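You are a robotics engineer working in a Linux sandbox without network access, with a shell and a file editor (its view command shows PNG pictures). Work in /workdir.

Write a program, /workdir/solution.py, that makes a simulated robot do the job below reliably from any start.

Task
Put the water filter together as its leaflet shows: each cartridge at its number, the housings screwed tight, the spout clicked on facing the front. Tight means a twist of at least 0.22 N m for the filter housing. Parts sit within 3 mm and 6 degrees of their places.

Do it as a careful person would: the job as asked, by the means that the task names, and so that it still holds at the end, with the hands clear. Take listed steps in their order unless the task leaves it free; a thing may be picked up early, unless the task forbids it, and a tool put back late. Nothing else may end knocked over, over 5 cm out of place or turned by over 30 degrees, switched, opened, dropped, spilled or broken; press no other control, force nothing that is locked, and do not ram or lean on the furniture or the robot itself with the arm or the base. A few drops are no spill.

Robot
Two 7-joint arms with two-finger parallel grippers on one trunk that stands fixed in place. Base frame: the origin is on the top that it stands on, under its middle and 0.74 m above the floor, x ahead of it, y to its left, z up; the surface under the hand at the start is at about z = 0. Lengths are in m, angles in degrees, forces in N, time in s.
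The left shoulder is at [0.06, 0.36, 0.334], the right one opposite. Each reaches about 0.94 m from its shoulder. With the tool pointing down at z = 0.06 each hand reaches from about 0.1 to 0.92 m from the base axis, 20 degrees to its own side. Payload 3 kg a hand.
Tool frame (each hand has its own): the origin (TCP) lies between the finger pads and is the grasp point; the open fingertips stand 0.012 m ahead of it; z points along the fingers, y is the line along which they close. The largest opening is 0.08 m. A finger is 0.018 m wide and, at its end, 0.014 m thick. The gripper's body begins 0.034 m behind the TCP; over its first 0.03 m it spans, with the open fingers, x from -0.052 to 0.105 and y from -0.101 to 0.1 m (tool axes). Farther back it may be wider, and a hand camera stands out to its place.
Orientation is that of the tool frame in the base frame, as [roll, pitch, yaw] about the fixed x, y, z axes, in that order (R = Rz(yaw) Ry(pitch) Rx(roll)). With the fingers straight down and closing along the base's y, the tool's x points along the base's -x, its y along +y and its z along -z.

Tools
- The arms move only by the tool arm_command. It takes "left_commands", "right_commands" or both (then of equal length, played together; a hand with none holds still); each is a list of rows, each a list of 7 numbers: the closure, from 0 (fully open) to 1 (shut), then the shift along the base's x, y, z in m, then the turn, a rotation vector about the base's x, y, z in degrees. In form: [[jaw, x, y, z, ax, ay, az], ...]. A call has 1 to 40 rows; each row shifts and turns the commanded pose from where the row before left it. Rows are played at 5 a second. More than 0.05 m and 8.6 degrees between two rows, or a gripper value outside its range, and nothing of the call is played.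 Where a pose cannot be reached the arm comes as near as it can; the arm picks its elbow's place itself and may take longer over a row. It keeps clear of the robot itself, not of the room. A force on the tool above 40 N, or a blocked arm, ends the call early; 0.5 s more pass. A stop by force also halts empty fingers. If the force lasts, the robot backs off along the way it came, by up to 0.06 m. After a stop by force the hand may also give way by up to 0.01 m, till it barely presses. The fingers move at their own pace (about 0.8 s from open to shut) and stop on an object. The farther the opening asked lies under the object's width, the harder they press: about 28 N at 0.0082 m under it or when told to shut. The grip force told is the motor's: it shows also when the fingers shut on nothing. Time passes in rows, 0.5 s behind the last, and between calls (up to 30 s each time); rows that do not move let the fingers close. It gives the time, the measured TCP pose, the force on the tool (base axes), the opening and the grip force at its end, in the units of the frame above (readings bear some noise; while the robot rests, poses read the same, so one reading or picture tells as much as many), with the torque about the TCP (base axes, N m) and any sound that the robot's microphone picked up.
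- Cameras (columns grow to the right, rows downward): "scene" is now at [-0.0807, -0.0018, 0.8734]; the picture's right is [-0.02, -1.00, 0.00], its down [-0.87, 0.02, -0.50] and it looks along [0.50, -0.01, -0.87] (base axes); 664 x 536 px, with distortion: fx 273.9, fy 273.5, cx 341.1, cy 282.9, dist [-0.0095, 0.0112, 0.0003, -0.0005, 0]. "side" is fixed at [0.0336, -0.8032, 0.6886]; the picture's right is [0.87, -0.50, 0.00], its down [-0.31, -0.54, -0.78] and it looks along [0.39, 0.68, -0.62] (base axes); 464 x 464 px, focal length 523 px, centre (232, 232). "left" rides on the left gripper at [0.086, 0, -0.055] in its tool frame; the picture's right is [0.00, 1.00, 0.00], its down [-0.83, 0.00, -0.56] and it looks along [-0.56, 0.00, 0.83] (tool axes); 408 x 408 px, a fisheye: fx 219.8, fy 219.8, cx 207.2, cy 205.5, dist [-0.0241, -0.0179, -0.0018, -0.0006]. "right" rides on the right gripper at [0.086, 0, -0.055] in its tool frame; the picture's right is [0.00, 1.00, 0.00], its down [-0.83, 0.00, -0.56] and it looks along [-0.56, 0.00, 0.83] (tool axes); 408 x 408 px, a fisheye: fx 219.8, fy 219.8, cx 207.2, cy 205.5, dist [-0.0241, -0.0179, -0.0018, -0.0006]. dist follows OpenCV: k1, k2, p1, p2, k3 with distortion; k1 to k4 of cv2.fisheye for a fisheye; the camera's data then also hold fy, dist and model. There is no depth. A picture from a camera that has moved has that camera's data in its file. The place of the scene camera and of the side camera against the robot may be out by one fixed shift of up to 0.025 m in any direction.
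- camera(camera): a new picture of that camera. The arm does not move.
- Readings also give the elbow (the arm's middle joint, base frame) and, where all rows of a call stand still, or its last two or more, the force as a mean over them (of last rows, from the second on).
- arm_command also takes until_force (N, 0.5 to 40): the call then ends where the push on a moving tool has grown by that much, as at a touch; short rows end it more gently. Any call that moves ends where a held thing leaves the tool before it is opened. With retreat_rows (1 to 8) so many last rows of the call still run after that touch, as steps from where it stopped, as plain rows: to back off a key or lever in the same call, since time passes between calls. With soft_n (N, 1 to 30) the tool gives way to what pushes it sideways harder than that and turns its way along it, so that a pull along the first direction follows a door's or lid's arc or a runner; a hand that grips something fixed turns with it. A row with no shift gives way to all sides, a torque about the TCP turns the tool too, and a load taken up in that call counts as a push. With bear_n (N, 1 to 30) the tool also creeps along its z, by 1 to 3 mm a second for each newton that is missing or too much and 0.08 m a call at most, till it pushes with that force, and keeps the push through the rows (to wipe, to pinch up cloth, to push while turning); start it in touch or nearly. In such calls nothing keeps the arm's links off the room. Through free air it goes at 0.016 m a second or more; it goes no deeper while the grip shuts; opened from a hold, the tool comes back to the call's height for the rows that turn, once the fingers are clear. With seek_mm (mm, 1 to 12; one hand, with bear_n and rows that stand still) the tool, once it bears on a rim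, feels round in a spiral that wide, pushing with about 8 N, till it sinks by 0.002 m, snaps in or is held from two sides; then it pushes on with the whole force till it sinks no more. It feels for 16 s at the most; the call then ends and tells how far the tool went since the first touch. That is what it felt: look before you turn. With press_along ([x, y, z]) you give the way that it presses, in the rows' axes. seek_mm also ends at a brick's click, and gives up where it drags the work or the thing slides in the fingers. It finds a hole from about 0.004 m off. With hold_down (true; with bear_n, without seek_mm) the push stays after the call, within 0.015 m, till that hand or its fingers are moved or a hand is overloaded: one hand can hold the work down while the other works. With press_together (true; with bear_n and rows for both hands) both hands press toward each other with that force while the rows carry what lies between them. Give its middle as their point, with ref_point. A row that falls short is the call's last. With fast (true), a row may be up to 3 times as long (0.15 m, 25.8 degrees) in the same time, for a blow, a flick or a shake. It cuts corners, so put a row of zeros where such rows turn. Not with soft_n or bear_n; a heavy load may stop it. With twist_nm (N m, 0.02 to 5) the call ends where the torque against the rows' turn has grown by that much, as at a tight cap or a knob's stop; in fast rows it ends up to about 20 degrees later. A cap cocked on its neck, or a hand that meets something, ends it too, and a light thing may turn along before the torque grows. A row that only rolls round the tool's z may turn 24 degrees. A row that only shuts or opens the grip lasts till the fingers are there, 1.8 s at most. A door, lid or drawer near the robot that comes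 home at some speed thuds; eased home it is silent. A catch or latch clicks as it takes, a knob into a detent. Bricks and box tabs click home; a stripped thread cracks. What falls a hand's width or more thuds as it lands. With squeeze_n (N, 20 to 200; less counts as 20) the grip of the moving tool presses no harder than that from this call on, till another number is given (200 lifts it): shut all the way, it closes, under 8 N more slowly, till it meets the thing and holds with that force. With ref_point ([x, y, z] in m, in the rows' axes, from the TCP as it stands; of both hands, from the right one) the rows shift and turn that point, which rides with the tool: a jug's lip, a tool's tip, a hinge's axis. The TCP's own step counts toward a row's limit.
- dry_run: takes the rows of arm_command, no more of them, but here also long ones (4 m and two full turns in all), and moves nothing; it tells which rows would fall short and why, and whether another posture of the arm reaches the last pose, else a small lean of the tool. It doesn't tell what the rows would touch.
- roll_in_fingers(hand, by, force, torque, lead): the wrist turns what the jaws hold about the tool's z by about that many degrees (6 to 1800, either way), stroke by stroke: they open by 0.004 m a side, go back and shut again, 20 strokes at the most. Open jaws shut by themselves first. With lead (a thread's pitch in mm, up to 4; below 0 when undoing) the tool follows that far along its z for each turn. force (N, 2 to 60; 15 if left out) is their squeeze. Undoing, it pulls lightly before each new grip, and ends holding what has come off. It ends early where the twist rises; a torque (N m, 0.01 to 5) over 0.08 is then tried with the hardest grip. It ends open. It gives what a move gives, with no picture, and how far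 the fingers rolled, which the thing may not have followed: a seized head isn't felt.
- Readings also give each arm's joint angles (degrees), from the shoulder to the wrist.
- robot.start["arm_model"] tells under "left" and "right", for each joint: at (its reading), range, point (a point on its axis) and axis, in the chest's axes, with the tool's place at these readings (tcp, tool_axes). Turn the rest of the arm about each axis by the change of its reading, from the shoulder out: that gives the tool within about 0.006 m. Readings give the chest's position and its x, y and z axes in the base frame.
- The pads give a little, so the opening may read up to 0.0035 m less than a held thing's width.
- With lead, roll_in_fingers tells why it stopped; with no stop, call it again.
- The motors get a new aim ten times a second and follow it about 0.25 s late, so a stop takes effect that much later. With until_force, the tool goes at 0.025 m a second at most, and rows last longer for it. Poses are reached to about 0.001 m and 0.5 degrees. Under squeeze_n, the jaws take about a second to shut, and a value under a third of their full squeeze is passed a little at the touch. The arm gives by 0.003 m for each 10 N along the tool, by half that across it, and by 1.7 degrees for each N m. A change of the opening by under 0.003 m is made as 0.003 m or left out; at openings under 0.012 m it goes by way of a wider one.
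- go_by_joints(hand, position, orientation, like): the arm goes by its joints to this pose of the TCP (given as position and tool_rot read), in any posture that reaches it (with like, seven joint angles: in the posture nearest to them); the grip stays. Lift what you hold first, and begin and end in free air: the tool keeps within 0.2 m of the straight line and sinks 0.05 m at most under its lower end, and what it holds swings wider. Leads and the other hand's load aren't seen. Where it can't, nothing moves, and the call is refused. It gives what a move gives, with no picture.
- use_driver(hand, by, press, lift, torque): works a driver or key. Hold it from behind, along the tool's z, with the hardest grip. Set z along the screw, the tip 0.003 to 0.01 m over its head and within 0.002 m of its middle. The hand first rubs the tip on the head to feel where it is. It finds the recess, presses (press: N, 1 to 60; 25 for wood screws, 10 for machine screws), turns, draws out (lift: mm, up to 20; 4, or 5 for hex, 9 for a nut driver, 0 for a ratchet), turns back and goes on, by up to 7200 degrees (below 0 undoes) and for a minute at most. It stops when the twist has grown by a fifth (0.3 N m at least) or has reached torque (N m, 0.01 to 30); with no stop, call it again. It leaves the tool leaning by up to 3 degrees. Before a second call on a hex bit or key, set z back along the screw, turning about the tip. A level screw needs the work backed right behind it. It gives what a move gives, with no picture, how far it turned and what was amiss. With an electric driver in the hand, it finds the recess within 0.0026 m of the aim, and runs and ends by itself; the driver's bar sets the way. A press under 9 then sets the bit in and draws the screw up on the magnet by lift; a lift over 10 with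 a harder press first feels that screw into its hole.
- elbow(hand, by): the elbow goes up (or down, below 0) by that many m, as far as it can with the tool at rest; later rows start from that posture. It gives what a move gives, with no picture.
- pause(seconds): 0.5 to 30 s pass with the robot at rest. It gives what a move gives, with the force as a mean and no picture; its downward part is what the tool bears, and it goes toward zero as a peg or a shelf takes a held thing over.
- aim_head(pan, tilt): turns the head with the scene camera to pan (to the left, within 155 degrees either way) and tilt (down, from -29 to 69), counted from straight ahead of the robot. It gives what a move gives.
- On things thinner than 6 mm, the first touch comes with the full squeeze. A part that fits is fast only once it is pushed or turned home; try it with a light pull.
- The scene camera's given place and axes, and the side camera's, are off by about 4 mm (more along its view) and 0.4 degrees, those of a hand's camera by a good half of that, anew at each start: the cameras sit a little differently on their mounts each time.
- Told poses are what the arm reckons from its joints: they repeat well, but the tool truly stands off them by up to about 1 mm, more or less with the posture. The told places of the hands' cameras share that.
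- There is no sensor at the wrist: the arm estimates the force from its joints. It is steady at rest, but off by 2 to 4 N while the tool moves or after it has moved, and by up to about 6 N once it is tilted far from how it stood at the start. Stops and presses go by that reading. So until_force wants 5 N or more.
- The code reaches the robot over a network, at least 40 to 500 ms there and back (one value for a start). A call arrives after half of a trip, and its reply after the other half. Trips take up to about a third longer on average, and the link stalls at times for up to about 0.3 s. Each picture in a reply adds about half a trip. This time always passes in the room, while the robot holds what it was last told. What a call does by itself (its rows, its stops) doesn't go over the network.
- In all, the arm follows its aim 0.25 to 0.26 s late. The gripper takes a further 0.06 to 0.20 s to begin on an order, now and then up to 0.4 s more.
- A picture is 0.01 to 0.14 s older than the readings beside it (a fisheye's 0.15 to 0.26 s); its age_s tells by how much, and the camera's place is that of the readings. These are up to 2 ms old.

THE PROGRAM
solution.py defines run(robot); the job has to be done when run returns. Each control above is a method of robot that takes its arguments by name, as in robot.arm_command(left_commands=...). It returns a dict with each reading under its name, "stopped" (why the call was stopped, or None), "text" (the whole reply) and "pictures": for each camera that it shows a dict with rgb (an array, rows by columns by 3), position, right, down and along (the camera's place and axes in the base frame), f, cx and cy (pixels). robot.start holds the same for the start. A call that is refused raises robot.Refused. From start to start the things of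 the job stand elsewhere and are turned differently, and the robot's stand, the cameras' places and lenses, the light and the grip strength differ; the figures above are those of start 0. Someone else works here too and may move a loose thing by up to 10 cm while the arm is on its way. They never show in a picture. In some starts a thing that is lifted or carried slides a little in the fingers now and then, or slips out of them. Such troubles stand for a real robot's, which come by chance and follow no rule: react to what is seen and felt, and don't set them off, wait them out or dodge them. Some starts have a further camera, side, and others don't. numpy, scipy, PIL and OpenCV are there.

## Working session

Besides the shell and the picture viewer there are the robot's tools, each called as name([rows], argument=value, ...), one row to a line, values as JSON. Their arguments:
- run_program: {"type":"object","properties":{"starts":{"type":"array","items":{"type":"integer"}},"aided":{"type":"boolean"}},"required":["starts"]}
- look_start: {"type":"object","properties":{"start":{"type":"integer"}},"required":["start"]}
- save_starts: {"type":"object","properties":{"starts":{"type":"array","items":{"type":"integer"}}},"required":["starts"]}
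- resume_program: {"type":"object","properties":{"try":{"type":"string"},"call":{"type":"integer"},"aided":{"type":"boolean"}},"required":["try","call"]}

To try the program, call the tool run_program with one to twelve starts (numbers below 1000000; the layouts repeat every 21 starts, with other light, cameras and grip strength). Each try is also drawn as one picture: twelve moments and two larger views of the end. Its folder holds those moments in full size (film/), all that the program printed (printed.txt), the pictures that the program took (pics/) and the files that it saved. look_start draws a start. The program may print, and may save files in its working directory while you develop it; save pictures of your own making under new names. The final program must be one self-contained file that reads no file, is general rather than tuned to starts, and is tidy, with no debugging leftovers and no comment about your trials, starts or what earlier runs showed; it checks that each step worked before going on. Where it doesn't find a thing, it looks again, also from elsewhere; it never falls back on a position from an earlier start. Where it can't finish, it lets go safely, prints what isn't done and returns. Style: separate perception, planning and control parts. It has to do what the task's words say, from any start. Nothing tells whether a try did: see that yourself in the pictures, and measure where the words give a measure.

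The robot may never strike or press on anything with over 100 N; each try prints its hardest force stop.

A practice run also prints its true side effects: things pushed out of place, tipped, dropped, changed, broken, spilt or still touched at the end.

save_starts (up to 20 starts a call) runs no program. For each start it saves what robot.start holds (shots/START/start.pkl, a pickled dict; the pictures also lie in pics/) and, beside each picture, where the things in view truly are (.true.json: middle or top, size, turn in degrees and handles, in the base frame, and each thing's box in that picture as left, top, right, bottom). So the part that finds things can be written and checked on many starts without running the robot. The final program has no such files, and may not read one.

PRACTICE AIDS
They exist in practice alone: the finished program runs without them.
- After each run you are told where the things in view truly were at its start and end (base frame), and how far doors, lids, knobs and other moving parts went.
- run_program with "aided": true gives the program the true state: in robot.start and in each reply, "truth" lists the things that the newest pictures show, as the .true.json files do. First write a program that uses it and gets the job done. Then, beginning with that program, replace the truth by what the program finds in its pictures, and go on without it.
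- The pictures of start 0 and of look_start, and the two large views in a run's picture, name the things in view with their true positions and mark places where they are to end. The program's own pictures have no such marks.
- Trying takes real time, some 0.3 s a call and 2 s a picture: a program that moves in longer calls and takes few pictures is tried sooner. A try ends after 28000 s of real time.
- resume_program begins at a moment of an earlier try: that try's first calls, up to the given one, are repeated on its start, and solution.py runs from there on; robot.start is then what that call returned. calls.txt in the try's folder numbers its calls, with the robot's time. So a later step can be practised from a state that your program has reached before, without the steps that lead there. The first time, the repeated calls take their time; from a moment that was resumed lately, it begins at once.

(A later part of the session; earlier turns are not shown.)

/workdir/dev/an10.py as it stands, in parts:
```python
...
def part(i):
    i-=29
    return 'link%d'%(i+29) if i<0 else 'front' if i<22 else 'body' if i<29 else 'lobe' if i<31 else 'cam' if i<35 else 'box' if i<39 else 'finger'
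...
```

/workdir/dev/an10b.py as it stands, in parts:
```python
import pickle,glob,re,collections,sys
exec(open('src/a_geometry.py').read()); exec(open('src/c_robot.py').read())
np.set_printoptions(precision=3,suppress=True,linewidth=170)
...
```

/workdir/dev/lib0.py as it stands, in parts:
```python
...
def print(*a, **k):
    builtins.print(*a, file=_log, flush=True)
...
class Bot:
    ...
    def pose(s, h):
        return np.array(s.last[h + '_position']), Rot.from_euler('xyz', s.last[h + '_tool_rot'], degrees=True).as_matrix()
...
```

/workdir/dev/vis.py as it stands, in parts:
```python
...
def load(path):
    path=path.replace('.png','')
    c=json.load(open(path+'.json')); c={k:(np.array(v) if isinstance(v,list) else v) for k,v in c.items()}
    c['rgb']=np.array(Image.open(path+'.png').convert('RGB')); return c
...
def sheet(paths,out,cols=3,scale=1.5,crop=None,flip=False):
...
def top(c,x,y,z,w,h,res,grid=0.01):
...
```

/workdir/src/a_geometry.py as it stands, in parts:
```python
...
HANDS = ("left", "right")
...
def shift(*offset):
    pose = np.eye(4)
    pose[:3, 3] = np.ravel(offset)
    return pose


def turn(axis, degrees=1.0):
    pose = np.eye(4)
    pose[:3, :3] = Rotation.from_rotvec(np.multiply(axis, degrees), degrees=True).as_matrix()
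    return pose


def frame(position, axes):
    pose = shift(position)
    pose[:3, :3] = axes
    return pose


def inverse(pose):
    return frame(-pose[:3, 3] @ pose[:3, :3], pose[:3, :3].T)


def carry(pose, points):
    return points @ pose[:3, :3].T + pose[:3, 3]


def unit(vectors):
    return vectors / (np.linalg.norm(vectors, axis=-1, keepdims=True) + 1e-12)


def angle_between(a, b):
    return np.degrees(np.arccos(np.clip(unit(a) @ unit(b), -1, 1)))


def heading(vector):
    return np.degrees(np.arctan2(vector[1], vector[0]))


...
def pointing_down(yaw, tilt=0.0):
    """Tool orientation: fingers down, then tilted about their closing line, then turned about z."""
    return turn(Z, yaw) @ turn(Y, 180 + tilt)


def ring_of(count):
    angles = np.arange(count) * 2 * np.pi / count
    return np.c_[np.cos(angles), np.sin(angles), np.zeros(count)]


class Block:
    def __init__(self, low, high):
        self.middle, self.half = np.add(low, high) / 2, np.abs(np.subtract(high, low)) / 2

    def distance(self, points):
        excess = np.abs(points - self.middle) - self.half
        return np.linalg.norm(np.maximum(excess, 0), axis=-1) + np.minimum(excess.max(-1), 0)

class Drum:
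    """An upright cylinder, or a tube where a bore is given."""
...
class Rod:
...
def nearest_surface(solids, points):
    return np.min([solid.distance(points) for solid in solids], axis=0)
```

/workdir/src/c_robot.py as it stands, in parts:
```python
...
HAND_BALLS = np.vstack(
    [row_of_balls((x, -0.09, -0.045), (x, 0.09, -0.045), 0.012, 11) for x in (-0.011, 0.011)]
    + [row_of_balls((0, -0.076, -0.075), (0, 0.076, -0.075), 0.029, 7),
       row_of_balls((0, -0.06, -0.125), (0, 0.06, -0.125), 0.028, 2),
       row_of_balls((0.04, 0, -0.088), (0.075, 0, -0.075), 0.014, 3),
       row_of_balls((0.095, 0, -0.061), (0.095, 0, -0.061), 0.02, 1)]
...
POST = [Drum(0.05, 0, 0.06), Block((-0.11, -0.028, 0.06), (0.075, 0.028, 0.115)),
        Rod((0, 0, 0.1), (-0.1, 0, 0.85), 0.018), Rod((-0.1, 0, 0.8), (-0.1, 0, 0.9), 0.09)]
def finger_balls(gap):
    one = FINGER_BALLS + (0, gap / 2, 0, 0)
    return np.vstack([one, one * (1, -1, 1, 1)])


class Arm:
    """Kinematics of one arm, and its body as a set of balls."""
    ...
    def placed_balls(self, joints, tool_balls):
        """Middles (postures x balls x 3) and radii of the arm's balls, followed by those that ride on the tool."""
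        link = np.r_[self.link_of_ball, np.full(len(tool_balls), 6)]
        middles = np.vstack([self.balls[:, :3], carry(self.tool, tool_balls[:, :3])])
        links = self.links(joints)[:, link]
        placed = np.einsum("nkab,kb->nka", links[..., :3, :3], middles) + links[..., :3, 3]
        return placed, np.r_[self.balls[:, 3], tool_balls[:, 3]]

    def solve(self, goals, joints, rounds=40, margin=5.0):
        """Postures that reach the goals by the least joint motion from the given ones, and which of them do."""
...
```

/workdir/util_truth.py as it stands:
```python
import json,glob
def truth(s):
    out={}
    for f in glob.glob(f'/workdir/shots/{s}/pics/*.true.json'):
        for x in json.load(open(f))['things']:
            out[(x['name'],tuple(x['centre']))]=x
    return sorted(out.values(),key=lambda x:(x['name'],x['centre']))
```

View /workdir/v/a.png

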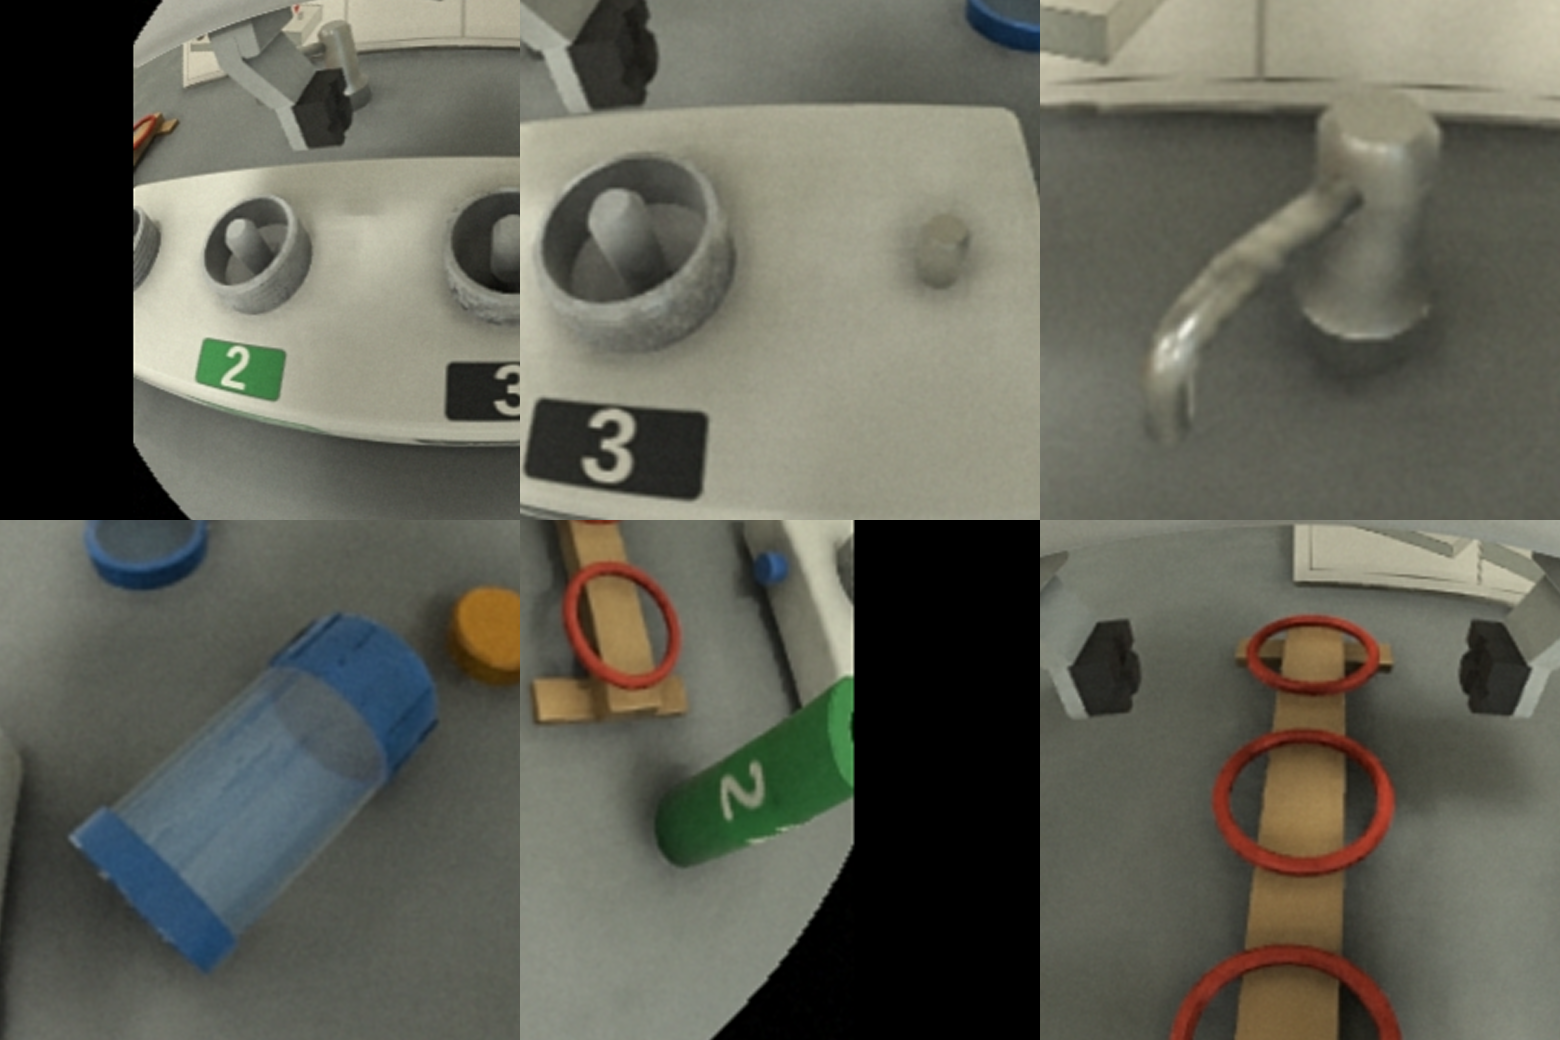

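```bash
cd /workdir && python3 - <<'EOF'
s=open('src/a_geometry.py').read()
s=s.replace('''    def __init__(self, low, high):
        self.middle, self.half = np.add(low, high) / 2, np.abs(np.subtract(high, low)) / 2

    def distance(self, points):
        excess = np.abs(points - self.middle) - self.half
''','''    def __init__(self, low, high, axes=np.eye(3)):
        self.middle, self.half, self.axes = np.add(low, high) / 2, np.abs(np.subtract(high, low)) / 2, axes

    def distance(self, points):
        excess = np.abs(points @ self.axes - self.middle) - self.half
''')
open('src/a_geometry.py','w').write(s)
EOF
cat > src/b_things.py <<'EOF'
# ======================================================================================
# Models of the things
# ======================================================================================

# Weights of red, green and blue under which a surface is brighter than what lies around it.
TONES = {"red": (1, -1, 0), "orange": (1, 0, -1), "wood": (1, 0, -1), "green": (-0.5, 1, -0.5), "blue": (-1, 0, 1),
         "white": (0.33, 0.33, 0.33), "black": (-0.33, -0.33, -0.33), "steel": (0, 0, 0)}
OUTLINE = np.dtype([("point", float, 3), ("tangent", float, 3), ("radius", float), ("side", float),
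                    ("tone", float, 3), ("silhouette", bool)])


def outline(points, tangents, colour, radius=0.0, sides=(1, -1), silhouette=True):
    """Samples of a curve, thickened by a radius, whose borders show as edges in a picture."""
    samples = np.zeros((len(sides), len(points)), OUTLINE)
    samples["point"], samples["tangent"], samples["radius"] = points, unit(np.asarray(tangents, float)), radius
    samples["side"], samples["tone"], samples["silhouette"] = np.array(sides)[:, None], TONES[colour], silhouette
    return samples.ravel()


def rim(radius, z, colour, rounding=0.0, at=(0.0, 0.0), count=32, **options):
    spokes = ring_of(count)
    return outline(spokes * (radius - rounding) + (*at, z), np.cross(Z, spokes), colour, rounding, **options)


def flanks(radius, bottom, top, colour, at=(0.0, 0.0)):
    count = max(2, round((top - bottom) / 0.005))
    return outline(np.linspace((*at, bottom), (*at, top), count), Z, colour, radius)


def border(corners, colour, spacing=0.005, closed=True, inset=0.003):
    """The straight edges of a flat patch whose corners run anticlockwise as seen by the camera."""
    corners, edges = np.array(corners, float), []
    for start, end in zip(corners, np.roll(corners, -1, 0) if closed else corners[1:]):
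        along, count = unit(end - start), max(2, round(np.linalg.norm(end - start) / spacing))
        points = np.linspace(start + inset * along, end - inset * along, count)
        edges.append(outline(points, along, colour, sides=(1,), silhouette=False))
    return np.concatenate(edges)


def rectangle(x, y, z, depth, width):
    return [(x + a * depth / 2, y + b * width / 2, z) for a, b in ((-1, -1), (1, -1), (1, 1), (-1, 1))]


def filling(radius, bottom, top, levels, at=(0.0, 0.0)):
    """Points inside an upright cylinder."""
    spokes = np.vstack([ring_of(6), np.zeros(3)]) * radius
    return np.vstack([spokes + (*at, z) for z in np.linspace(bottom, top, levels)])


def grid(xs, ys, z):
    return np.array([(x, y, z) for x in xs for y in ys])


class Kind:
    """What things of one sort have in common. The frame's origin is the middle of the foot, z points up."""

    def __init__(self, name, radius, height, solids, edges, colours, bounds=None, symmetric=True, raised=None):
        self.name, self.radius, self.height, self.symmetric = name, radius, height, symmetric
        self.solids, self.raised = solids, raised or solids
        self.edges, self.colours = np.concatenate(edges), colours
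        self.bounds = Block(*(bounds or ((-radius, -radius, 0), (radius, radius, height))))
        self.middle = np.array([0, 0, height / 2])


class Thing:
    def __init__(self, kind, pose):
        self.kind, self.pose = kind, pose

    @property
    def middle(self):
        return carry(self.pose, self.kind.middle)

    @property
    def lean(self):
        return angle_between(self.pose[:3, 2], Z)

    def distance(self, points):
        local = carry(inverse(self.pose), points)
        distance = self.kind.bounds.distance(local)
        near = distance < 0.06
        if near.any():
            distance[near] = nearest_surface(self.kind.solids, local[near])
        return distance


DECK = 0.038
NECK_RADIUS, NECK_TOP, PEG_TOP = 0.0203, 0.054, 0.060
NECKS = [(0.0, 0.09), (0.0, 0.0), (0.0, -0.09)]
NIPPLE = (0.0, -0.156)
BODY_MIDDLE = -0.0215
LABEL_X = -0.042
RING_RADIUS, RING_WALL = 0.0235, 0.0025
REST_TOP = 0.018
LEAFLET_AXES = turn(Y, 27)[:3, :3]
SPOUT_TUBE = np.array([(-0.011, 0, 0.051), (-0.03, 0, 0.055), (-0.043, 0, 0.058), (-0.054, 0, 0.055),
                       (-0.058, 0, 0.049), (-0.06, 0, 0.04)])


def base_kind():
    """Its origin lies under the middle neck; the labels face -x."""
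    necks = [Drum(NECK_RADIUS, DECK, NECK_TOP, at) for at in NECKS]
    raised = [Drum(NECK_RADIUS, DECK, NECK_TOP, at, bore=0.018) for at in NECKS]
    raised += [Drum(0.005, DECK, PEG_TOP, at) for at in NECKS] + [Drum(0.005, DECK, 0.052, NIPPLE)]
    low, high = (-0.055, BODY_MIDDLE - 0.16, 0), (0.055, BODY_MIDDLE + 0.16, DECK)
    inlet = Block((-0.008, high[1], 0.01), (0.008, high[1] + 0.014, 0.028))
    edges = [border(rectangle(0, BODY_MIDDLE, DECK, 0.11, 0.32), "white", 0.012, inset=0.01),
             border(rectangle(LABEL_X, NECKS[1][1], DECK, 0.018, 0.04), "green", 0.003),
             border(rectangle(LABEL_X, NECKS[2][1], DECK, 0.018, 0.04), "black", 0.003)]
    edges += [rim(NECK_RADIUS, z, "black", at=at) for at in NECKS for z in (DECK, NECK_TOP)]
    colours = [("white", grid((0.045,), np.linspace(-0.17, 0.13, 11), DECK), 1),
               ("white", grid((-0.04, 0), (-0.172, -0.13, -0.045, 0.045, 0.128), DECK), 1),
               ("green", grid((LABEL_X,), NECKS[1][1] + np.array([-0.012, 0.012]), DECK), 0.5),
               ("white", grid((LABEL_X,), NECKS[2][1] + np.array([-0.013, 0.013]), DECK), -0.5),
               ("white", grid((-0.085, 0.085), np.linspace(-0.17, 0.13, 7), 0.02), -0.5)]
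    return Kind("base", 0.19, PEG_TOP, [Block(low, high), inlet] + raised, edges, colours,
                bounds=(low, (0.055, high[1] + 0.014, PEG_TOP)), symmetric=False, raised=necks)


def leaflet_kind():
    """Its origin is the middle of its lower edge; the printed face looks along -x."""
    def on_face(across, up):
        return grid((0,), across, 0) + up * LEAFLET_AXES[:, 2]

    solids = [Block((0, -0.21, 0), (0.012, 0.21, 0.297), LEAFLET_AXES), Block((0.12, -0.21, 0), (0.195, 0.21, 0.25))]
    corners = np.vstack([on_face((0.21,), 0.12), on_face((0.21, -0.21), 0), on_face((-0.21,), 0.12)])
    across = np.linspace(-0.195, 0.195, 9)
    colours = [("white", np.vstack([on_face(across, up) for up in (0.01, 0.04, 0.08)]), 1),
               ("white", grid((-0.02,), across, 0), -0.6), ("white", grid((0.0, 0.02), (-0.235, 0.235), 0), -0.4)]
    return Kind("leaflet", 0.22, 0.265, solids, [border(corners, "white", 0.015, closed=False, inset=0.01)], colours,
                bounds=((0, -0.21, 0), (0.195, 0.21, 0.265)), symmetric=False)


def rest_kind():
    solids = [Block((-0.105, -0.011, 0), (0.105, 0.011, REST_TOP))]
    solids += [Block((x - 0.008, -0.035, 0), (x + 0.008, 0.035, 0.008)) for x in (-0.095, 0.095)]
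    colours = [("wood", grid(np.linspace(-0.1, 0.1, 17), (-0.005, 0.005), REST_TOP), 1),
               ("wood", grid((-0.095, 0.095), (-0.028, 0.028), 0.006), 0.3)]
    return Kind("rest", 0.11, REST_TOP, solids, [border(rectangle(0, 0, REST_TOP, 0.21, 0.022), "wood", 0.01)], colours,
                bounds=((-0.105, -0.035, 0), (0.105, 0.035, REST_TOP)), symmetric=False)


def ring_kind():
    outer = RING_RADIUS + RING_WALL
    return Kind("ring", outer, 2 * RING_WALL, [Drum(outer, 0, 2 * RING_WALL, bore=RING_RADIUS - RING_WALL)],
                [rim(outer, RING_WALL, "red", RING_WALL, silhouette=False)],
                [("red", ring_of(24) * RING_RADIUS + RING_WALL * Z, 1)])


def cartridge_kind(number, colour):
    radius, height = 0.0168, 0.095
    edges = [flanks(radius, 0.004, height - 0.004, colour), rim(radius, 0, colour), rim(radius, height, colour)]
    return Kind(f"cartridge {number}", radius, height, [Drum(radius, 0, height)], edges,
                [(colour, filling(0.012, 0.006, height - 0.006, 6), 1)])


def cap_kind():
    radius, height = 0.0197, 0.014
    edges = [flanks(radius, 0.003, height - 0.003, "orange"), rim(radius, 0, "orange"), rim(radius, height, "orange")]
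    return Kind("cap", radius, height, [Drum(radius, 0, height)], edges, [("orange", filling(0.016, 0.003, 0.011, 2), 1)])


def housing_kind():
    radius, height = 0.026, 0.104
    solids = [Drum(radius, 0, 0.012), Drum(0.0235, 0, height), Drum(radius, 0.074, 0.1)]
    edges = [rim(radius, 0, "blue"), flanks(radius, 0.002, 0.01, "blue"), flanks(radius, 0.077, 0.097, "blue"),
             rim(radius, 0.1, "blue"), rim(0.022, height, "blue")]
    colours = [("blue", filling(0.02, 0.08, 0.098, 3), 1), ("blue", ring_of(10) * 0.0235 + 0.006 * Z, 0.5),
               ("glass", filling(0.016, 0.025, 0.06, 3), 0.5)]
    return Kind("housing", radius, height, solids, edges, colours)


def spout_kind():
    """Its tube points along -x."""
    solids = [Drum(0.015, 0, 0.017), Drum(0.011, 0, 0.063)]
    solids += [Rod(start, end, 0.00375) for start, end in zip(SPOUT_TUBE, SPOUT_TUBE[1:])]
    tube = np.vstack([np.linspace(start, end, 3, endpoint=False) for start, end in zip(SPOUT_TUBE, SPOUT_TUBE[1:])])
    edges = [rim(0.015, 0, "steel", count=20), flanks(0.015, 0.002, 0.014, "steel"), flanks(0.011, 0.023, 0.058, "steel"),
             rim(0.011, 0.06, "steel", 0.003, count=20), outline(tube, np.gradient(tube, axis=0), "steel", 0.00375)]
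    colours = [("steel", np.vstack([filling(0.011, 0.004, 0.012, 2), filling(0.007, 0.025, 0.058, 3)]), 1),
               ("steel", tube[2:], 1)]
    return Kind("spout", 0.015, 0.063, solids, edges, colours,
                bounds=((-0.064, -0.015, 0), (0.015, 0.015, 0.063)), symmetric=False)


BASE, LEAFLET, REST, RING, CAP, HOUSING, SPOUT = (
    base_kind(), leaflet_kind(), rest_kind(), ring_kind(), cap_kind(), housing_kind(), spout_kind())
CARTRIDGES = [cartridge_kind(number + 1, colour) for number, colour in enumerate(("white", "green", "black"))]


EOF
cat > src/e_planning.py <<'EOF'
# ======================================================================================
# Planning
# ======================================================================================

CLUTTER_TOP = 0.115
LIFT = 0.125
PAD_TIP, PAD_HALF_WIDTH = 0.012, 0.009
SPINS = [turn(Z, yaw) for yaw in range(0, 360, 15)]
JOINT_WEIGHTS = np.array([1.0, 1.0, 1.0, 1.0, 0.8, 0.6, 0.35])
READY = np.array([10.0, -20.0, 0.0, 125.0, 0.0, 75.0, -45.0])


class Grip:
    """A way to hold a part: the tool's pose in the part's frame, the opening beforehand, and a cost."""

    def __init__(self, tool, opening, width, cost):
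        self.tool, self.opening, self.width, self.cost = tool, opening, width, cost


def grip_across(height, yaw, tilt, width, depth=0.003, spare=0.011, cost=0.0):
    """The pads meet the part's axis at that height, `depth` ahead of the TCP."""
    return Grip(shift(0, 0, height) @ pointing_down(yaw, tilt) @ shift(0, 0, -depth), width + 2 * spare, width, cost)


def pad_drop(tilt, depth):
    """How far the lowest corner of a tilted pad lies under the point of contact."""
    return (PAD_TIP - depth) * np.cos(np.radians(tilt)) + PAD_HALF_WIDTH * abs(np.sin(np.radians(tilt)))


def upright_grips(kind):
    """Grips on a standing part; those of a round part may be spun about its axis."""
    tilts = (0, 15, -15, 30, -30, 42, -42)
    if kind is RING:
        depth = PAD_TIP - RING_WALL + 0.0005
        return [Grip(shift(0, side * RING_RADIUS, 0.0005 + pad_drop(tilt, depth))
                     @ pointing_down(0, tilt) @ shift(np.sign(tilt) * 0.005, 0, -depth), 0.014, 2 * RING_WALL, 5 * abs(tilt))
                for tilt in (0, 12, -12, 22, -22) for side in (1, -1)]
    if kind is CAP:
        return [grip_across(0.0025 + pad_drop(tilt, 0.0065), 0, tilt, 2 * kind.radius, 0.0065, 0.009, 3 * abs(tilt))
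                for tilt in tilts]
    if kind is SPOUT:
        return [grip_across(height, yaw, tilt, 0.022, spare=0.008, cost=abs(tilt))
                for height, tilt in ((0.047, 0), (0.033, 30), (0.033, -30), (0.033, 45), (0.033, -45))
                for yaw in range(0, 360, 15)]
    return [grip_across(kind.height - 0.016, 0, tilt, 2 * kind.radius, cost=3 * abs(tilt)) for tilt in tilts]


def lying_grips(part):
    """Grips with a level closing line on a part that lies on its side, which still serve once it is stood up."""
    kind = part.kind
    yaw = heading(part.pose[2, :2])
    height = 0.03 if kind is SPOUT else kind.height - 0.018
    width = 0.022 if kind is SPOUT else 2 * kind.radius
    return [grip_across(height, yaw + 90 + 90 * side, side * tilt, width, spare=0.008, cost=3 * abs(tilt - 45))
            for tilt in (45, 35, 55) for side in (1, -1)]


def load_balls(kind, in_tool):
    """Balls that cover a held part, in the tool's frame."""
    if kind is RING:
        balls = np.c_[ring_of(10) * RING_RADIUS + RING_WALL * Z, np.full(10, 0.005)]
    else:
        radius = 0.45 * kind.radius
        levels = np.linspace(min(radius, kind.height / 2), max(kind.height - radius, kind.height / 2),
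                             int(kind.height / 0.02) + 1)
        balls = np.vstack([np.c_[ring_of(6) * (kind.radius - radius) + z * Z, np.full(6, radius)] for z in levels])
    if kind is SPOUT:
        balls = np.vstack([balls, np.c_[SPOUT_TUBE, np.full(len(SPOUT_TUBE), 0.006)]])
    return np.c_[carry(in_tool, balls[:, :3]), balls[:, 3]]


class Reach:
    """A tool pose at work, with the straight ways in and out of it and the posture at the start of the way in."""

    def __init__(self, grip, tool, way_in, way_out, cost):
        self.grip, self.tool, self.way_in, self.way_out, self.cost = grip, tool, way_in, way_out, cost
        self.hand = self.joints = self.leaving = None

    @property
    def hover(self):
        return shift(self.way_in) @ self.tool


def back_way(tool):
    """The way back along the fingers that ends above the clutter."""
    back = -tool[:3, 2]
    return back * min(0.16, max(0.06, (LIFT + PAD_TIP - tool[2, 3] + 0.006) / back[2]))


def pick_reaches(part, grips):
    reaches = []
    for grip, spin in itertools.product(grips, SPINS if part.kind.symmetric and part.lean < 45 else SPINS[:1]):
        tool = part.pose @ spin @ grip.tool
        back = -tool[:3, 2]
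        if back[2] > 0.5:
            reaches.append(Reach(grip, tool, back_way(tool), LIFT * Z, grip.cost))
            if back[2] < 0.99:
                reaches.append(Reach(grip, tool, back_way(tool), back * LIFT / back[2], grip.cost + 20))
    return reaches


def place_reaches(grip, targets, height):
    """Ways to set the held part straight down at one of the target poses, from that height above it."""
    tools = [target @ grip.tool for target in targets]
    return [Reach(grip, tool, height * Z, back_way(tool), 0.0) for tool in tools if tool[2, 2] < -0.5]


class Workspace:
    """What one arm has to keep clear of while the other stands still, and the ways through it."""

    def __init__(self, hand, arms, postures, things, caution=1.0):
        other = HANDS[hand == "left"]
        self.hand, self.arm, self.now, self.things, self.caution = hand, arms[hand], postures[hand], things, caution
        self.pedestals = self.arm.pedestal + arms[other].pedestal
        middles, self.other_radii = arms[other].placed_balls(postures[other], np.vstack([HAND_BALLS, finger_balls(0.08)]))
        self.other_middles = middles[0]
        self.random = np.random.default_rng(0)

    def room_gap(self, middles, radii):
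        """The least distance from the things for each set of balls."""
        gaps = np.full(middles.shape[:2], 0.06)
        low = middles[..., 2] - radii < 0.33
        if low.any() and self.things:
            distances = np.min([thing.distance(middles[low]) for thing in self.things], axis=0)
            gaps[low] = distances - np.broadcast_to(radii, low.shape)[low]
        return gaps.min(1)

    def robot_slack(self, middles, radii):
        """By how much each posture keeps the distances that the robot wants from itself."""
        def between(first, second, second_radii):
            squares = (first ** 2).sum(-1)[..., None] + (second ** 2).sum(-1)[..., None, :] \
                - 2 * first @ np.swapaxes(second, -1, -2)
            return (np.sqrt(np.maximum(squares, 0)) - second_radii).min(-1)

        links = len(self.arm.balls)
        outer, hand = slice(21, None), slice(links, None)
        slack = [nearest_surface(self.pedestals, middles[:, 10:]) - radii[10:] - 0.038 * self.caution,
                 nearest_surface(POST, middles[:, 10:]) - radii[10:] - 0.015,
                 between(middles[:, 10:], self.other_middles, self.other_radii) - radii[10:] - 0.085 * self.caution,
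                 between(middles[:, outer], middles[:, :10], radii[:10]) - radii[outer] - 0.005,
                 between(middles[:, hand], middles[:, :21], radii[:21]) - radii[hand] - 0.025 * self.caution,
                 middles[:, 5:25, 2] - radii[5:25] - CLUTTER_TOP,
                 0.8 - np.abs(middles[:, 10:, 1]) - radii[10:]]
        return np.concatenate(slack, axis=1).min(1)

    def travel_slack(self, joints, tool_balls):
        middles, radii = self.arm.placed_balls(joints, tool_balls)
        height = (middles[:, 5:, 2] - radii[5:]).min(1) - CLUTTER_TOP
        return np.min([self.robot_slack(middles, radii), self.room_gap(middles, radii) - 0.02, height], axis=0)

    def straight(self, start, goal, tool_balls, least):
        joints = np.linspace(start, goal, int(np.abs(goal - start).max() / 2) + 2)
        return all(self.travel_slack(part, tool_balls).min() >= least for part in (joints[::5], joints))

    def route(self, goal, tool_balls):
        """Postures to pass through, by straight moves of the joints, from the present one to the goal."""
        least = min(0.0, self.travel_slack([self.now, goal], tool_balls).min() - 0.003)

        def leg(start, end):
            if self.straight(start, end, tool_balls, least):
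                return [end]
            spread = np.linspace(4, 35, 150)[:, None] / JOINT_WEIGHTS
            vias = start + self.random.uniform(0.15, 0.85, (150, 1)) * (end - start) + spread * self.random.normal(size=(150, 7))
            vias = np.clip(vias, self.arm.low + 8, self.arm.high - 8)
            vias = vias[self.travel_slack(vias, tool_balls) > 0.01]
            for via in sorted(vias, key=lambda via: effort(start, via) + effort(via, end))[:25]:
                if self.straight(start, via, tool_balls, least) and self.straight(via, end, tool_balls, least):
                    return [via, end]
            return None

        direct = leg(self.now, goal)
        if direct:
            return direct
        for middle in (READY, (READY + goal) / 2, (READY + self.now) / 2):
            first, second = leg(self.now, middle), leg(middle, goal)
            if first and second:
                return first + second
        return None

    def hand_gap(self, tools, balls):
        middles = np.einsum("nab,kb->nka", tools[:, :3, :3], balls[:, :3]) + tools[:, None, :3, 3]
        fixed = (nearest_surface(self.pedestals + POST, middles) - balls[:, 3]).min(1) - 0.01
        table = (middles[..., 2] - balls[:, 3]).min(1) + 0.003
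        return np.min([self.room_gap(middles, balls[:, 3]), fixed, table], axis=0)

    def postures_for(self, tools, seeds):
        """Index of the tool pose and posture for every solution found from some spread of first guesses."""
        starts = np.vstack([self.now, READY, READY + 110 * np.eye(7)[6], READY - 110 * np.eye(7)[6],
                            self.random.uniform(self.arm.low, self.arm.high, (seeds, 7))])
        index = np.repeat(np.arange(len(tools)), len(starts))
        joints, reached = self.arm.solve(tools[index], np.tile(starts, (len(tools), 1)), margin=8)
        return index[reached], joints[reached]

    def follow(self, joints, tools, ways, balls):
        """Postures at the ends of straight ways from the tool poses, and the least slack on each."""
        slack = np.full(len(joints), np.inf)
        for share in (0, 0.2, 0.45, 0.7, 1):
            goals = tools.copy()
            goals[:, :3, 3] += share * ways
            joints, reached = self.arm.solve(goals, joints, rounds=8, margin=-5)
            middles, radii = self.arm.placed_balls(joints, balls)
            links = len(self.arm.balls)
            limits = np.minimum(joints - self.arm.low, self.arm.high - joints).min(1)
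            slack = np.min([slack, self.robot_slack(middles, radii), (limits - 3) * 0.002, np.where(reached, 1, -1),
                            self.room_gap(middles[:, :links], radii[:links]) - 0.015], axis=0)
        return joints, slack

    def workable(self, reaches, seeds=0, least_gap=0.002):
        """Those of the reaches that the arm can make, cheapest first, each with its posture."""
        clear = []
        for opening in {reach.grip.opening for reach in reaches}:
            group = [reach for reach in reaches if reach.grip.opening == opening]
            balls = np.vstack([HAND_BALLS, finger_balls(opening)])
            tools = np.array([[shift(share * way) @ reach.tool for share in (0, 0.08, 0.16, 0.3, 0.5, 0.75, 1)
                               for way in (back_way(reach.tool),)] for reach in group])
            gaps = self.hand_gap(tools.reshape(-1, 4, 4), balls).reshape(len(group), -1).min(1)
            clear += [(reach, gap) for reach, gap in zip(group, gaps) if gap >= least_gap]
        if not clear:
            return []
        index, joints = self.postures_for(np.array([reach.tool for reach, _ in clear]), seeds)
        if not len(index):
            return []
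        balls = np.vstack([HAND_BALLS, finger_balls(max(reach.grip.opening for reach in reaches))])
        tools, ways_in, ways_out = (np.array([getattr(clear[i][0], name) for i in index])
                                    for name in ("tool", "way_in", "way_out"))
        entry, slack_in = self.follow(joints, tools, ways_in, balls)
        leaving, slack_out = self.follow(joints, tools, ways_out, balls)
        slack, options = np.minimum(slack_in, slack_out), []
        for k in np.flatnonzero(slack > 0):
            reach, gap = clear[index[k]]
            cost = (reach.cost + effort(self.now, entry[k]) + 0.5 * effort(READY, joints[k])
                    + 4000 * max(0, 0.012 - gap) + 2000 * max(0, 0.02 - slack[k]))
            option = Reach(reach.grip, reach.tool, reach.way_in, reach.way_out, cost)
            option.hand, option.joints, option.leaving = self.hand, entry[k], leaving[k]
            options.append(option)
        return sorted(options, key=lambda option: option.cost)


def effort(start, end):
    return np.linalg.norm((end - start) * JOINT_WEIGHTS)


EOF
cat > dev/offline.py <<'EOF'
import pickle,sys,time,glob,os
sys.path.insert(0,'/workdir'); sys.path.insert(0,'/workdir/dev')
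from util_truth import truth
for f in sorted(glob.glob('/workdir/src/[a-z]_*.py')): exec(compile(open(f).read(),f,'exec'))
exec(open('/workdir/dev/truthlib.py').read())
np.set_printoptions(precision=3,suppress=True,linewidth=170)
EOF
cat > dev/truthlib.py <<'EOF'
def true_things(items):
    out=[]
    for t in items:
        n=t['name']; c=np.array(t['centre'],float); yaw=t['yaw']; tilt=t['tilt']
        if 'base' in n: th=Thing(BASE,shift(c[0],c[1],0)@turn(Z,yaw+90)@shift(0,-0.007-BODY_MIDDLE,0))
        elif 'leaflet' in n: th=Thing(LEAFLET,shift(c[0],c[1],0)@turn(Z,yaw+90)@shift(-0.0965,0,0))
        elif 'rest' in n: th=Thing(REST,shift(c[0],c[1],0)@turn(Z,yaw+90))
        elif 'spout' in n:
            if tilt<45: th=Thing(SPOUT,shift(c)@turn(Z,yaw+90)@shift(0.0245,0,-0.0315))
            else: th=Thing(SPOUT,shift(c)@turn(Z,yaw+LYING_SPOUT[0])@turn(X,LYING_SPOUT[1]*tilt)@shift(0.0245,0,-0.0315))
        else:
            k={'sealing':RING,'sediment':CARTRIDGES[0],'carbon':CARTRIDGES[1],'block':CARTRIDGES[2],'end':CAP,'filter':HOUSING}[n.split()[0]]
            th=Thing(k,shift(c)@(turn(Z,yaw+LYING_TURN)@turn(X,tilt) if tilt>45 else np.eye(4))@shift(0,0,-k.height/2))
        th.item=t; out.append(th)
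    return out
LYING_TURN=0; LYING_SPOUT=(0,1)
EOF
cat > /tmp/t.py <<'EOF'
exec(open('/workdir/dev/offline.py').read())
from vis import *
ims=[]
for s,names in ((0,'housing'),(3,'housing'),(15,'housing'),(1,'spout'),(2,'spout'),(6,'spout'),(12,'spout')):
    for th in true_things(truth(s)):
        if th.kind.name==names and th.item['tilt']>45:
            best=None
            for cam in ('left','right','side'):
                f=f'shots/{s}/pics/000_{cam}.true.json'
                if os.path.exists(f) and any(x['centre']==th.item['centre'] for x in json.load(open(f))['things']):
                    c=load(f'shots/{s}/pics/000_{cam}'); sc=c['f']/np.linalg.norm(c['position']-th.middle)
                    if best is None or sc>best[0]: best=(sc,c)
            im=top(best[1],*th.item['centre'][:2],0.02,0.16,0.16,0.0005,grid=0)
            cv2.putText(im,f"{s} yaw {th.item['yaw']} tilt {th.item['tilt']}",(4,14),0,0.5,(255,255,0),1); ims.append(im)
sheet(ims,'v/a.png',cols=5,scale=1)
EOF
python3 /tmp/t.py
```

```text
(no output)
```

View /workdir/v/a.png

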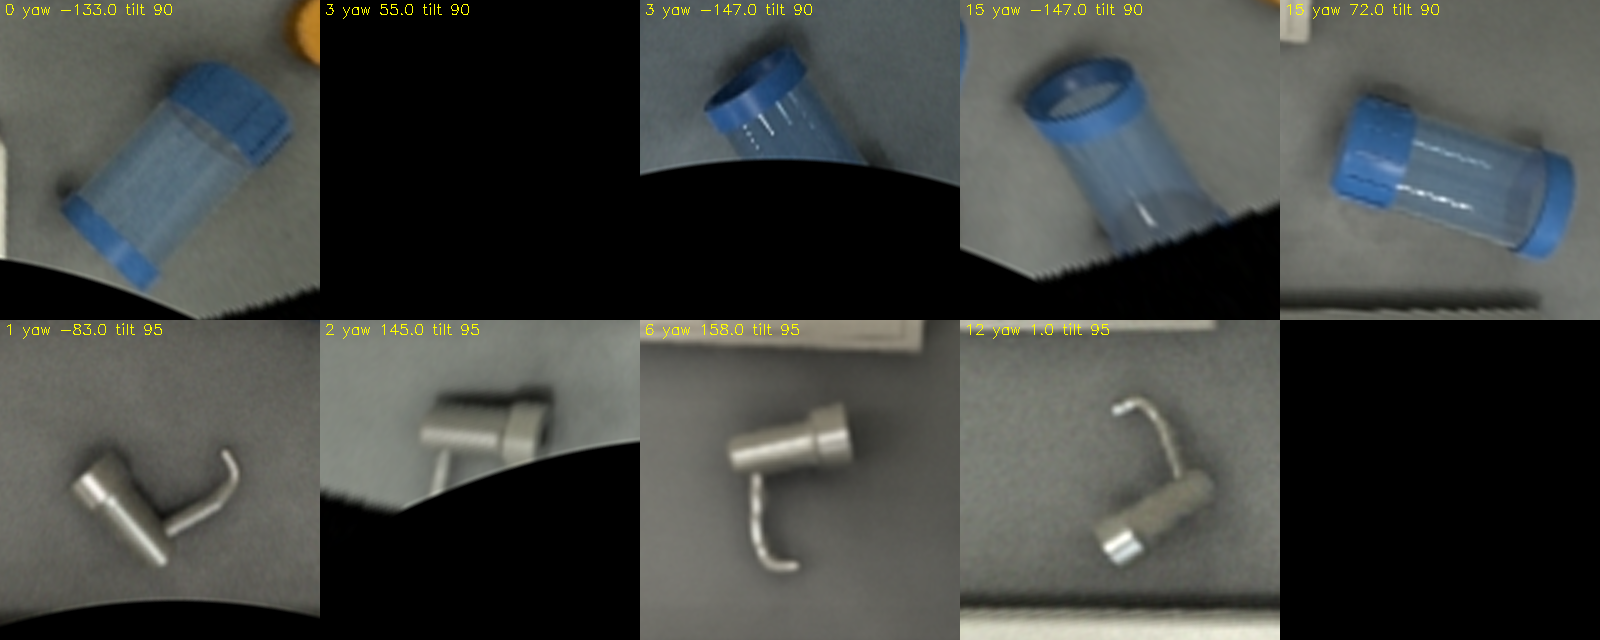

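```bash
cd /workdir && sed -i 's/LYING_TURN=0; LYING_SPOUT=(0,1)/LYING_TURN=90; LYING_SPOUT=(60,1)/' dev/truthlib.py && cat > /tmp/t.py <<'EOF'
exec(open('/workdir/dev/offline.py').read())
def tilt(o): return round(angle_between(o.tool[:3,2],-Z))
for s in range(21):
    st=pickle.load(open(f'shots/{s}/start.pkl','rb')); arms={h:Arm(h,st) for h in HANDS}
    park={h:arms[h].solve(shift(0.44,sg*0.52,0.42)@pointing_down(0,22),READY)[0][0] for h,sg in (('left',1),('right',-1))}
    things=true_things(truth(s)); line=[]; t0=time.time()
    for th in things:
        if th.kind in (BASE,LEAFLET,REST) or th.lean>45: continue
        first='left' if th.middle[1]>0.1 else 'right'
        left=[t for t in things if not (t.kind is RING and th.kind is not RING)]
        res={}
        for h in (first,HANDS[first=='left']):
            W=Workspace(h,arms,park,left)
            o=W.workable(pick_reaches(th,upright_grips(th.kind)[:1 if th.kind is not RING else 2]))
            if not o: o=W.workable(pick_reaches(th,upright_grips(th.kind)),seeds=4)
            res[h]=o
            if o and tilt(o[0])==0: break
        o=res[first]
        if not o or tilt(o[0]) or o[0].cost>220:
            line.append('%s(%d,%d) '%(th.kind.name[:4],*(th.middle[:2]*1000))+' '.join('%s:%s'%(h[0],'t%d c%d n%d'%(tilt(v[0]),v[0].cost,len(v)) if v else 'NONE') for h,v in res.items()))
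    print(s,round(time.time()-t0,1),' | '.join(line))
print(park)
EOF
python3 /tmp/t.py
```

```text
Still running in the background as job /tmp/bash_jobs.1000/2f69a23ccf8a (pid 2294).
```

```bash
cat /tmp/bash_jobs.1000/2f69a23ccf8a/stdout /tmp/bash_jobs.1000/2f69a23ccf8a/stderr; top -bn1 | head -12; kill -- -$(cat /tmp/bash_jobs.1000/2f69a23ccf8a/pid)
```

```text
top - 06:10:29 up  1:11,  0 users,  load average: 1.25, 1.03, 0.58
Tasks: 83 total, 2 running, 81 sleep, 0 d-sleep, 0 stopped, 0 zombie
%Cpu(s): 50.0 us,  0.0 sy,  0.0 ni, 47.6 id,  0.0 wa,  0.0 hi,  0.0 si,  2.4 st 
MiB Mem :   3984.7 total,   3482.8 free,    509.1 used,    211.8 buff/cache     
MiB Swap:      0.0 total,      0.0 free,      0.0 used.   3475.6 avail Mem 

  PID USER      PR  NI    VIRT    RES    SHR S  %CPU  %MEM     TIME+ COMMAND
 2298 agent     20   0  652808 266540  44976 R 102.0   6.5  10:57.86 python3.13
    1 root      10 -10   65368  13404  10076 S   0.0   0.3   0:15.97 process_a+
    2 root      20   0       0      0      0 S   0.0   0.0   0:00.00 kthreadd
    3 root      20   0       0      0      0 S   0.0   0.0   0:00.00 pool_work+
    4 root       0 -20       0      0      0 I   0.0   0.0   0:00.00 kworker/R+
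```

```bash
cd /workdir && sed -i 's/for s in range(21):/for s in map(int,sys.argv[1:]):/' /tmp/t.py && timeout 120 python3 -m cProfile -s tottime /tmp/t.py 0 | head -30
```

```text
0 39.3 cap(236,-396) r:t42 c234 n99 l:t15 c299 n3 | hous(242,-228) r:t42 c216 n249 l:t15 c192 n208 | ring(368,168) l:t12 c185 n503 r:t12 c212 n450 | ring(440,164) l:t12 c177 n1475 r:t12 c211 n1289 | ring(512,159) l:t12 c178 n1306 r:t12 c214 n1114 | cart(362,303) l:t0 c228 n31
{'left': array([ -8.291, -13.069,  -9.77 , 117.45 ,  -8.68 ,  96.515, -16.788]), 'right': array([ -8.296, -13.053,  -9.782, 117.43 ,  -8.698,  96.516, -16.809])}
         1821239 function calls (1806558 primitive calls) in 39.921 seconds

   Ordered by: internal time

   ncalls  tottime  percall  cumtime  percall filename:lineno(function)
      630   11.080    0.018   13.781    0.022 e_planning.py:130(between)
    29537    9.939    0.000    9.939    0.000 {method 'reduce' of 'numpy.ufunc' objects}
     6918    4.470    0.001    4.470    0.001 {built-in method numpy._core._multiarray_umath.c_einsum}
     4637    2.291    0.000    9.099    0.002 a_geometry.py:86(distance)
      233    1.931    0.008    9.417    0.040 c_robot.py:90(solve)
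     2011    1.488    0.001    2.183    0.001 c_robot.py:69(links)
     1544    1.435    0.001    1.460    0.001 _linalg.py:1689(svd)
      237    1.305    0.006    6.909    0.029 e_planning.py:119(room_gap)
     1032    0.761    0.001    0.761    0.001 a_geometry.py:97(distance)
      489    0.670    0.001    1.115    0.002 a_geometry.py:108(distance)
     3544    0.552    0.000    0.552    0.000 a_geometry.py:46(carry)
     1551    0.504    0.000    0.536    0.000 _linalg.py:382(solve)
    21316    0.501    0.000    2.721    0.000 _linalg.py:2623(norm)
      210    0.253    0.001   19.413    0.092 e_planning.py:128(robot_slack)
      227    0.230    0.001    1.601    0.007 c_robot.py:82(placed_balls)
     1786    0.196    0.000    0.212    0.000 _linalg.py:2380(det)
     1786    0.121    0.000    0.189    0.000 numeric.py:2373(isclose)
     1573    0.118    0.000    0.243    0.000 numeric.py:1556(cross)
       27    0.118    0.004   39.255    1.454 e_planning.py:208(workable)
     3297    0.117    0.000    5.482    0.002 b_things.py:77(distance)
    42806    0.095    0.000    0.095    0.000 {built-in method numpy.zeros}
    40709    0.091    0.000    0.123    0.000 _twodim_base_impl.py:176(eye)
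    64/61    0.081    0.001    0.086    0.001 {built-in method _imp.create_dynamic}
```

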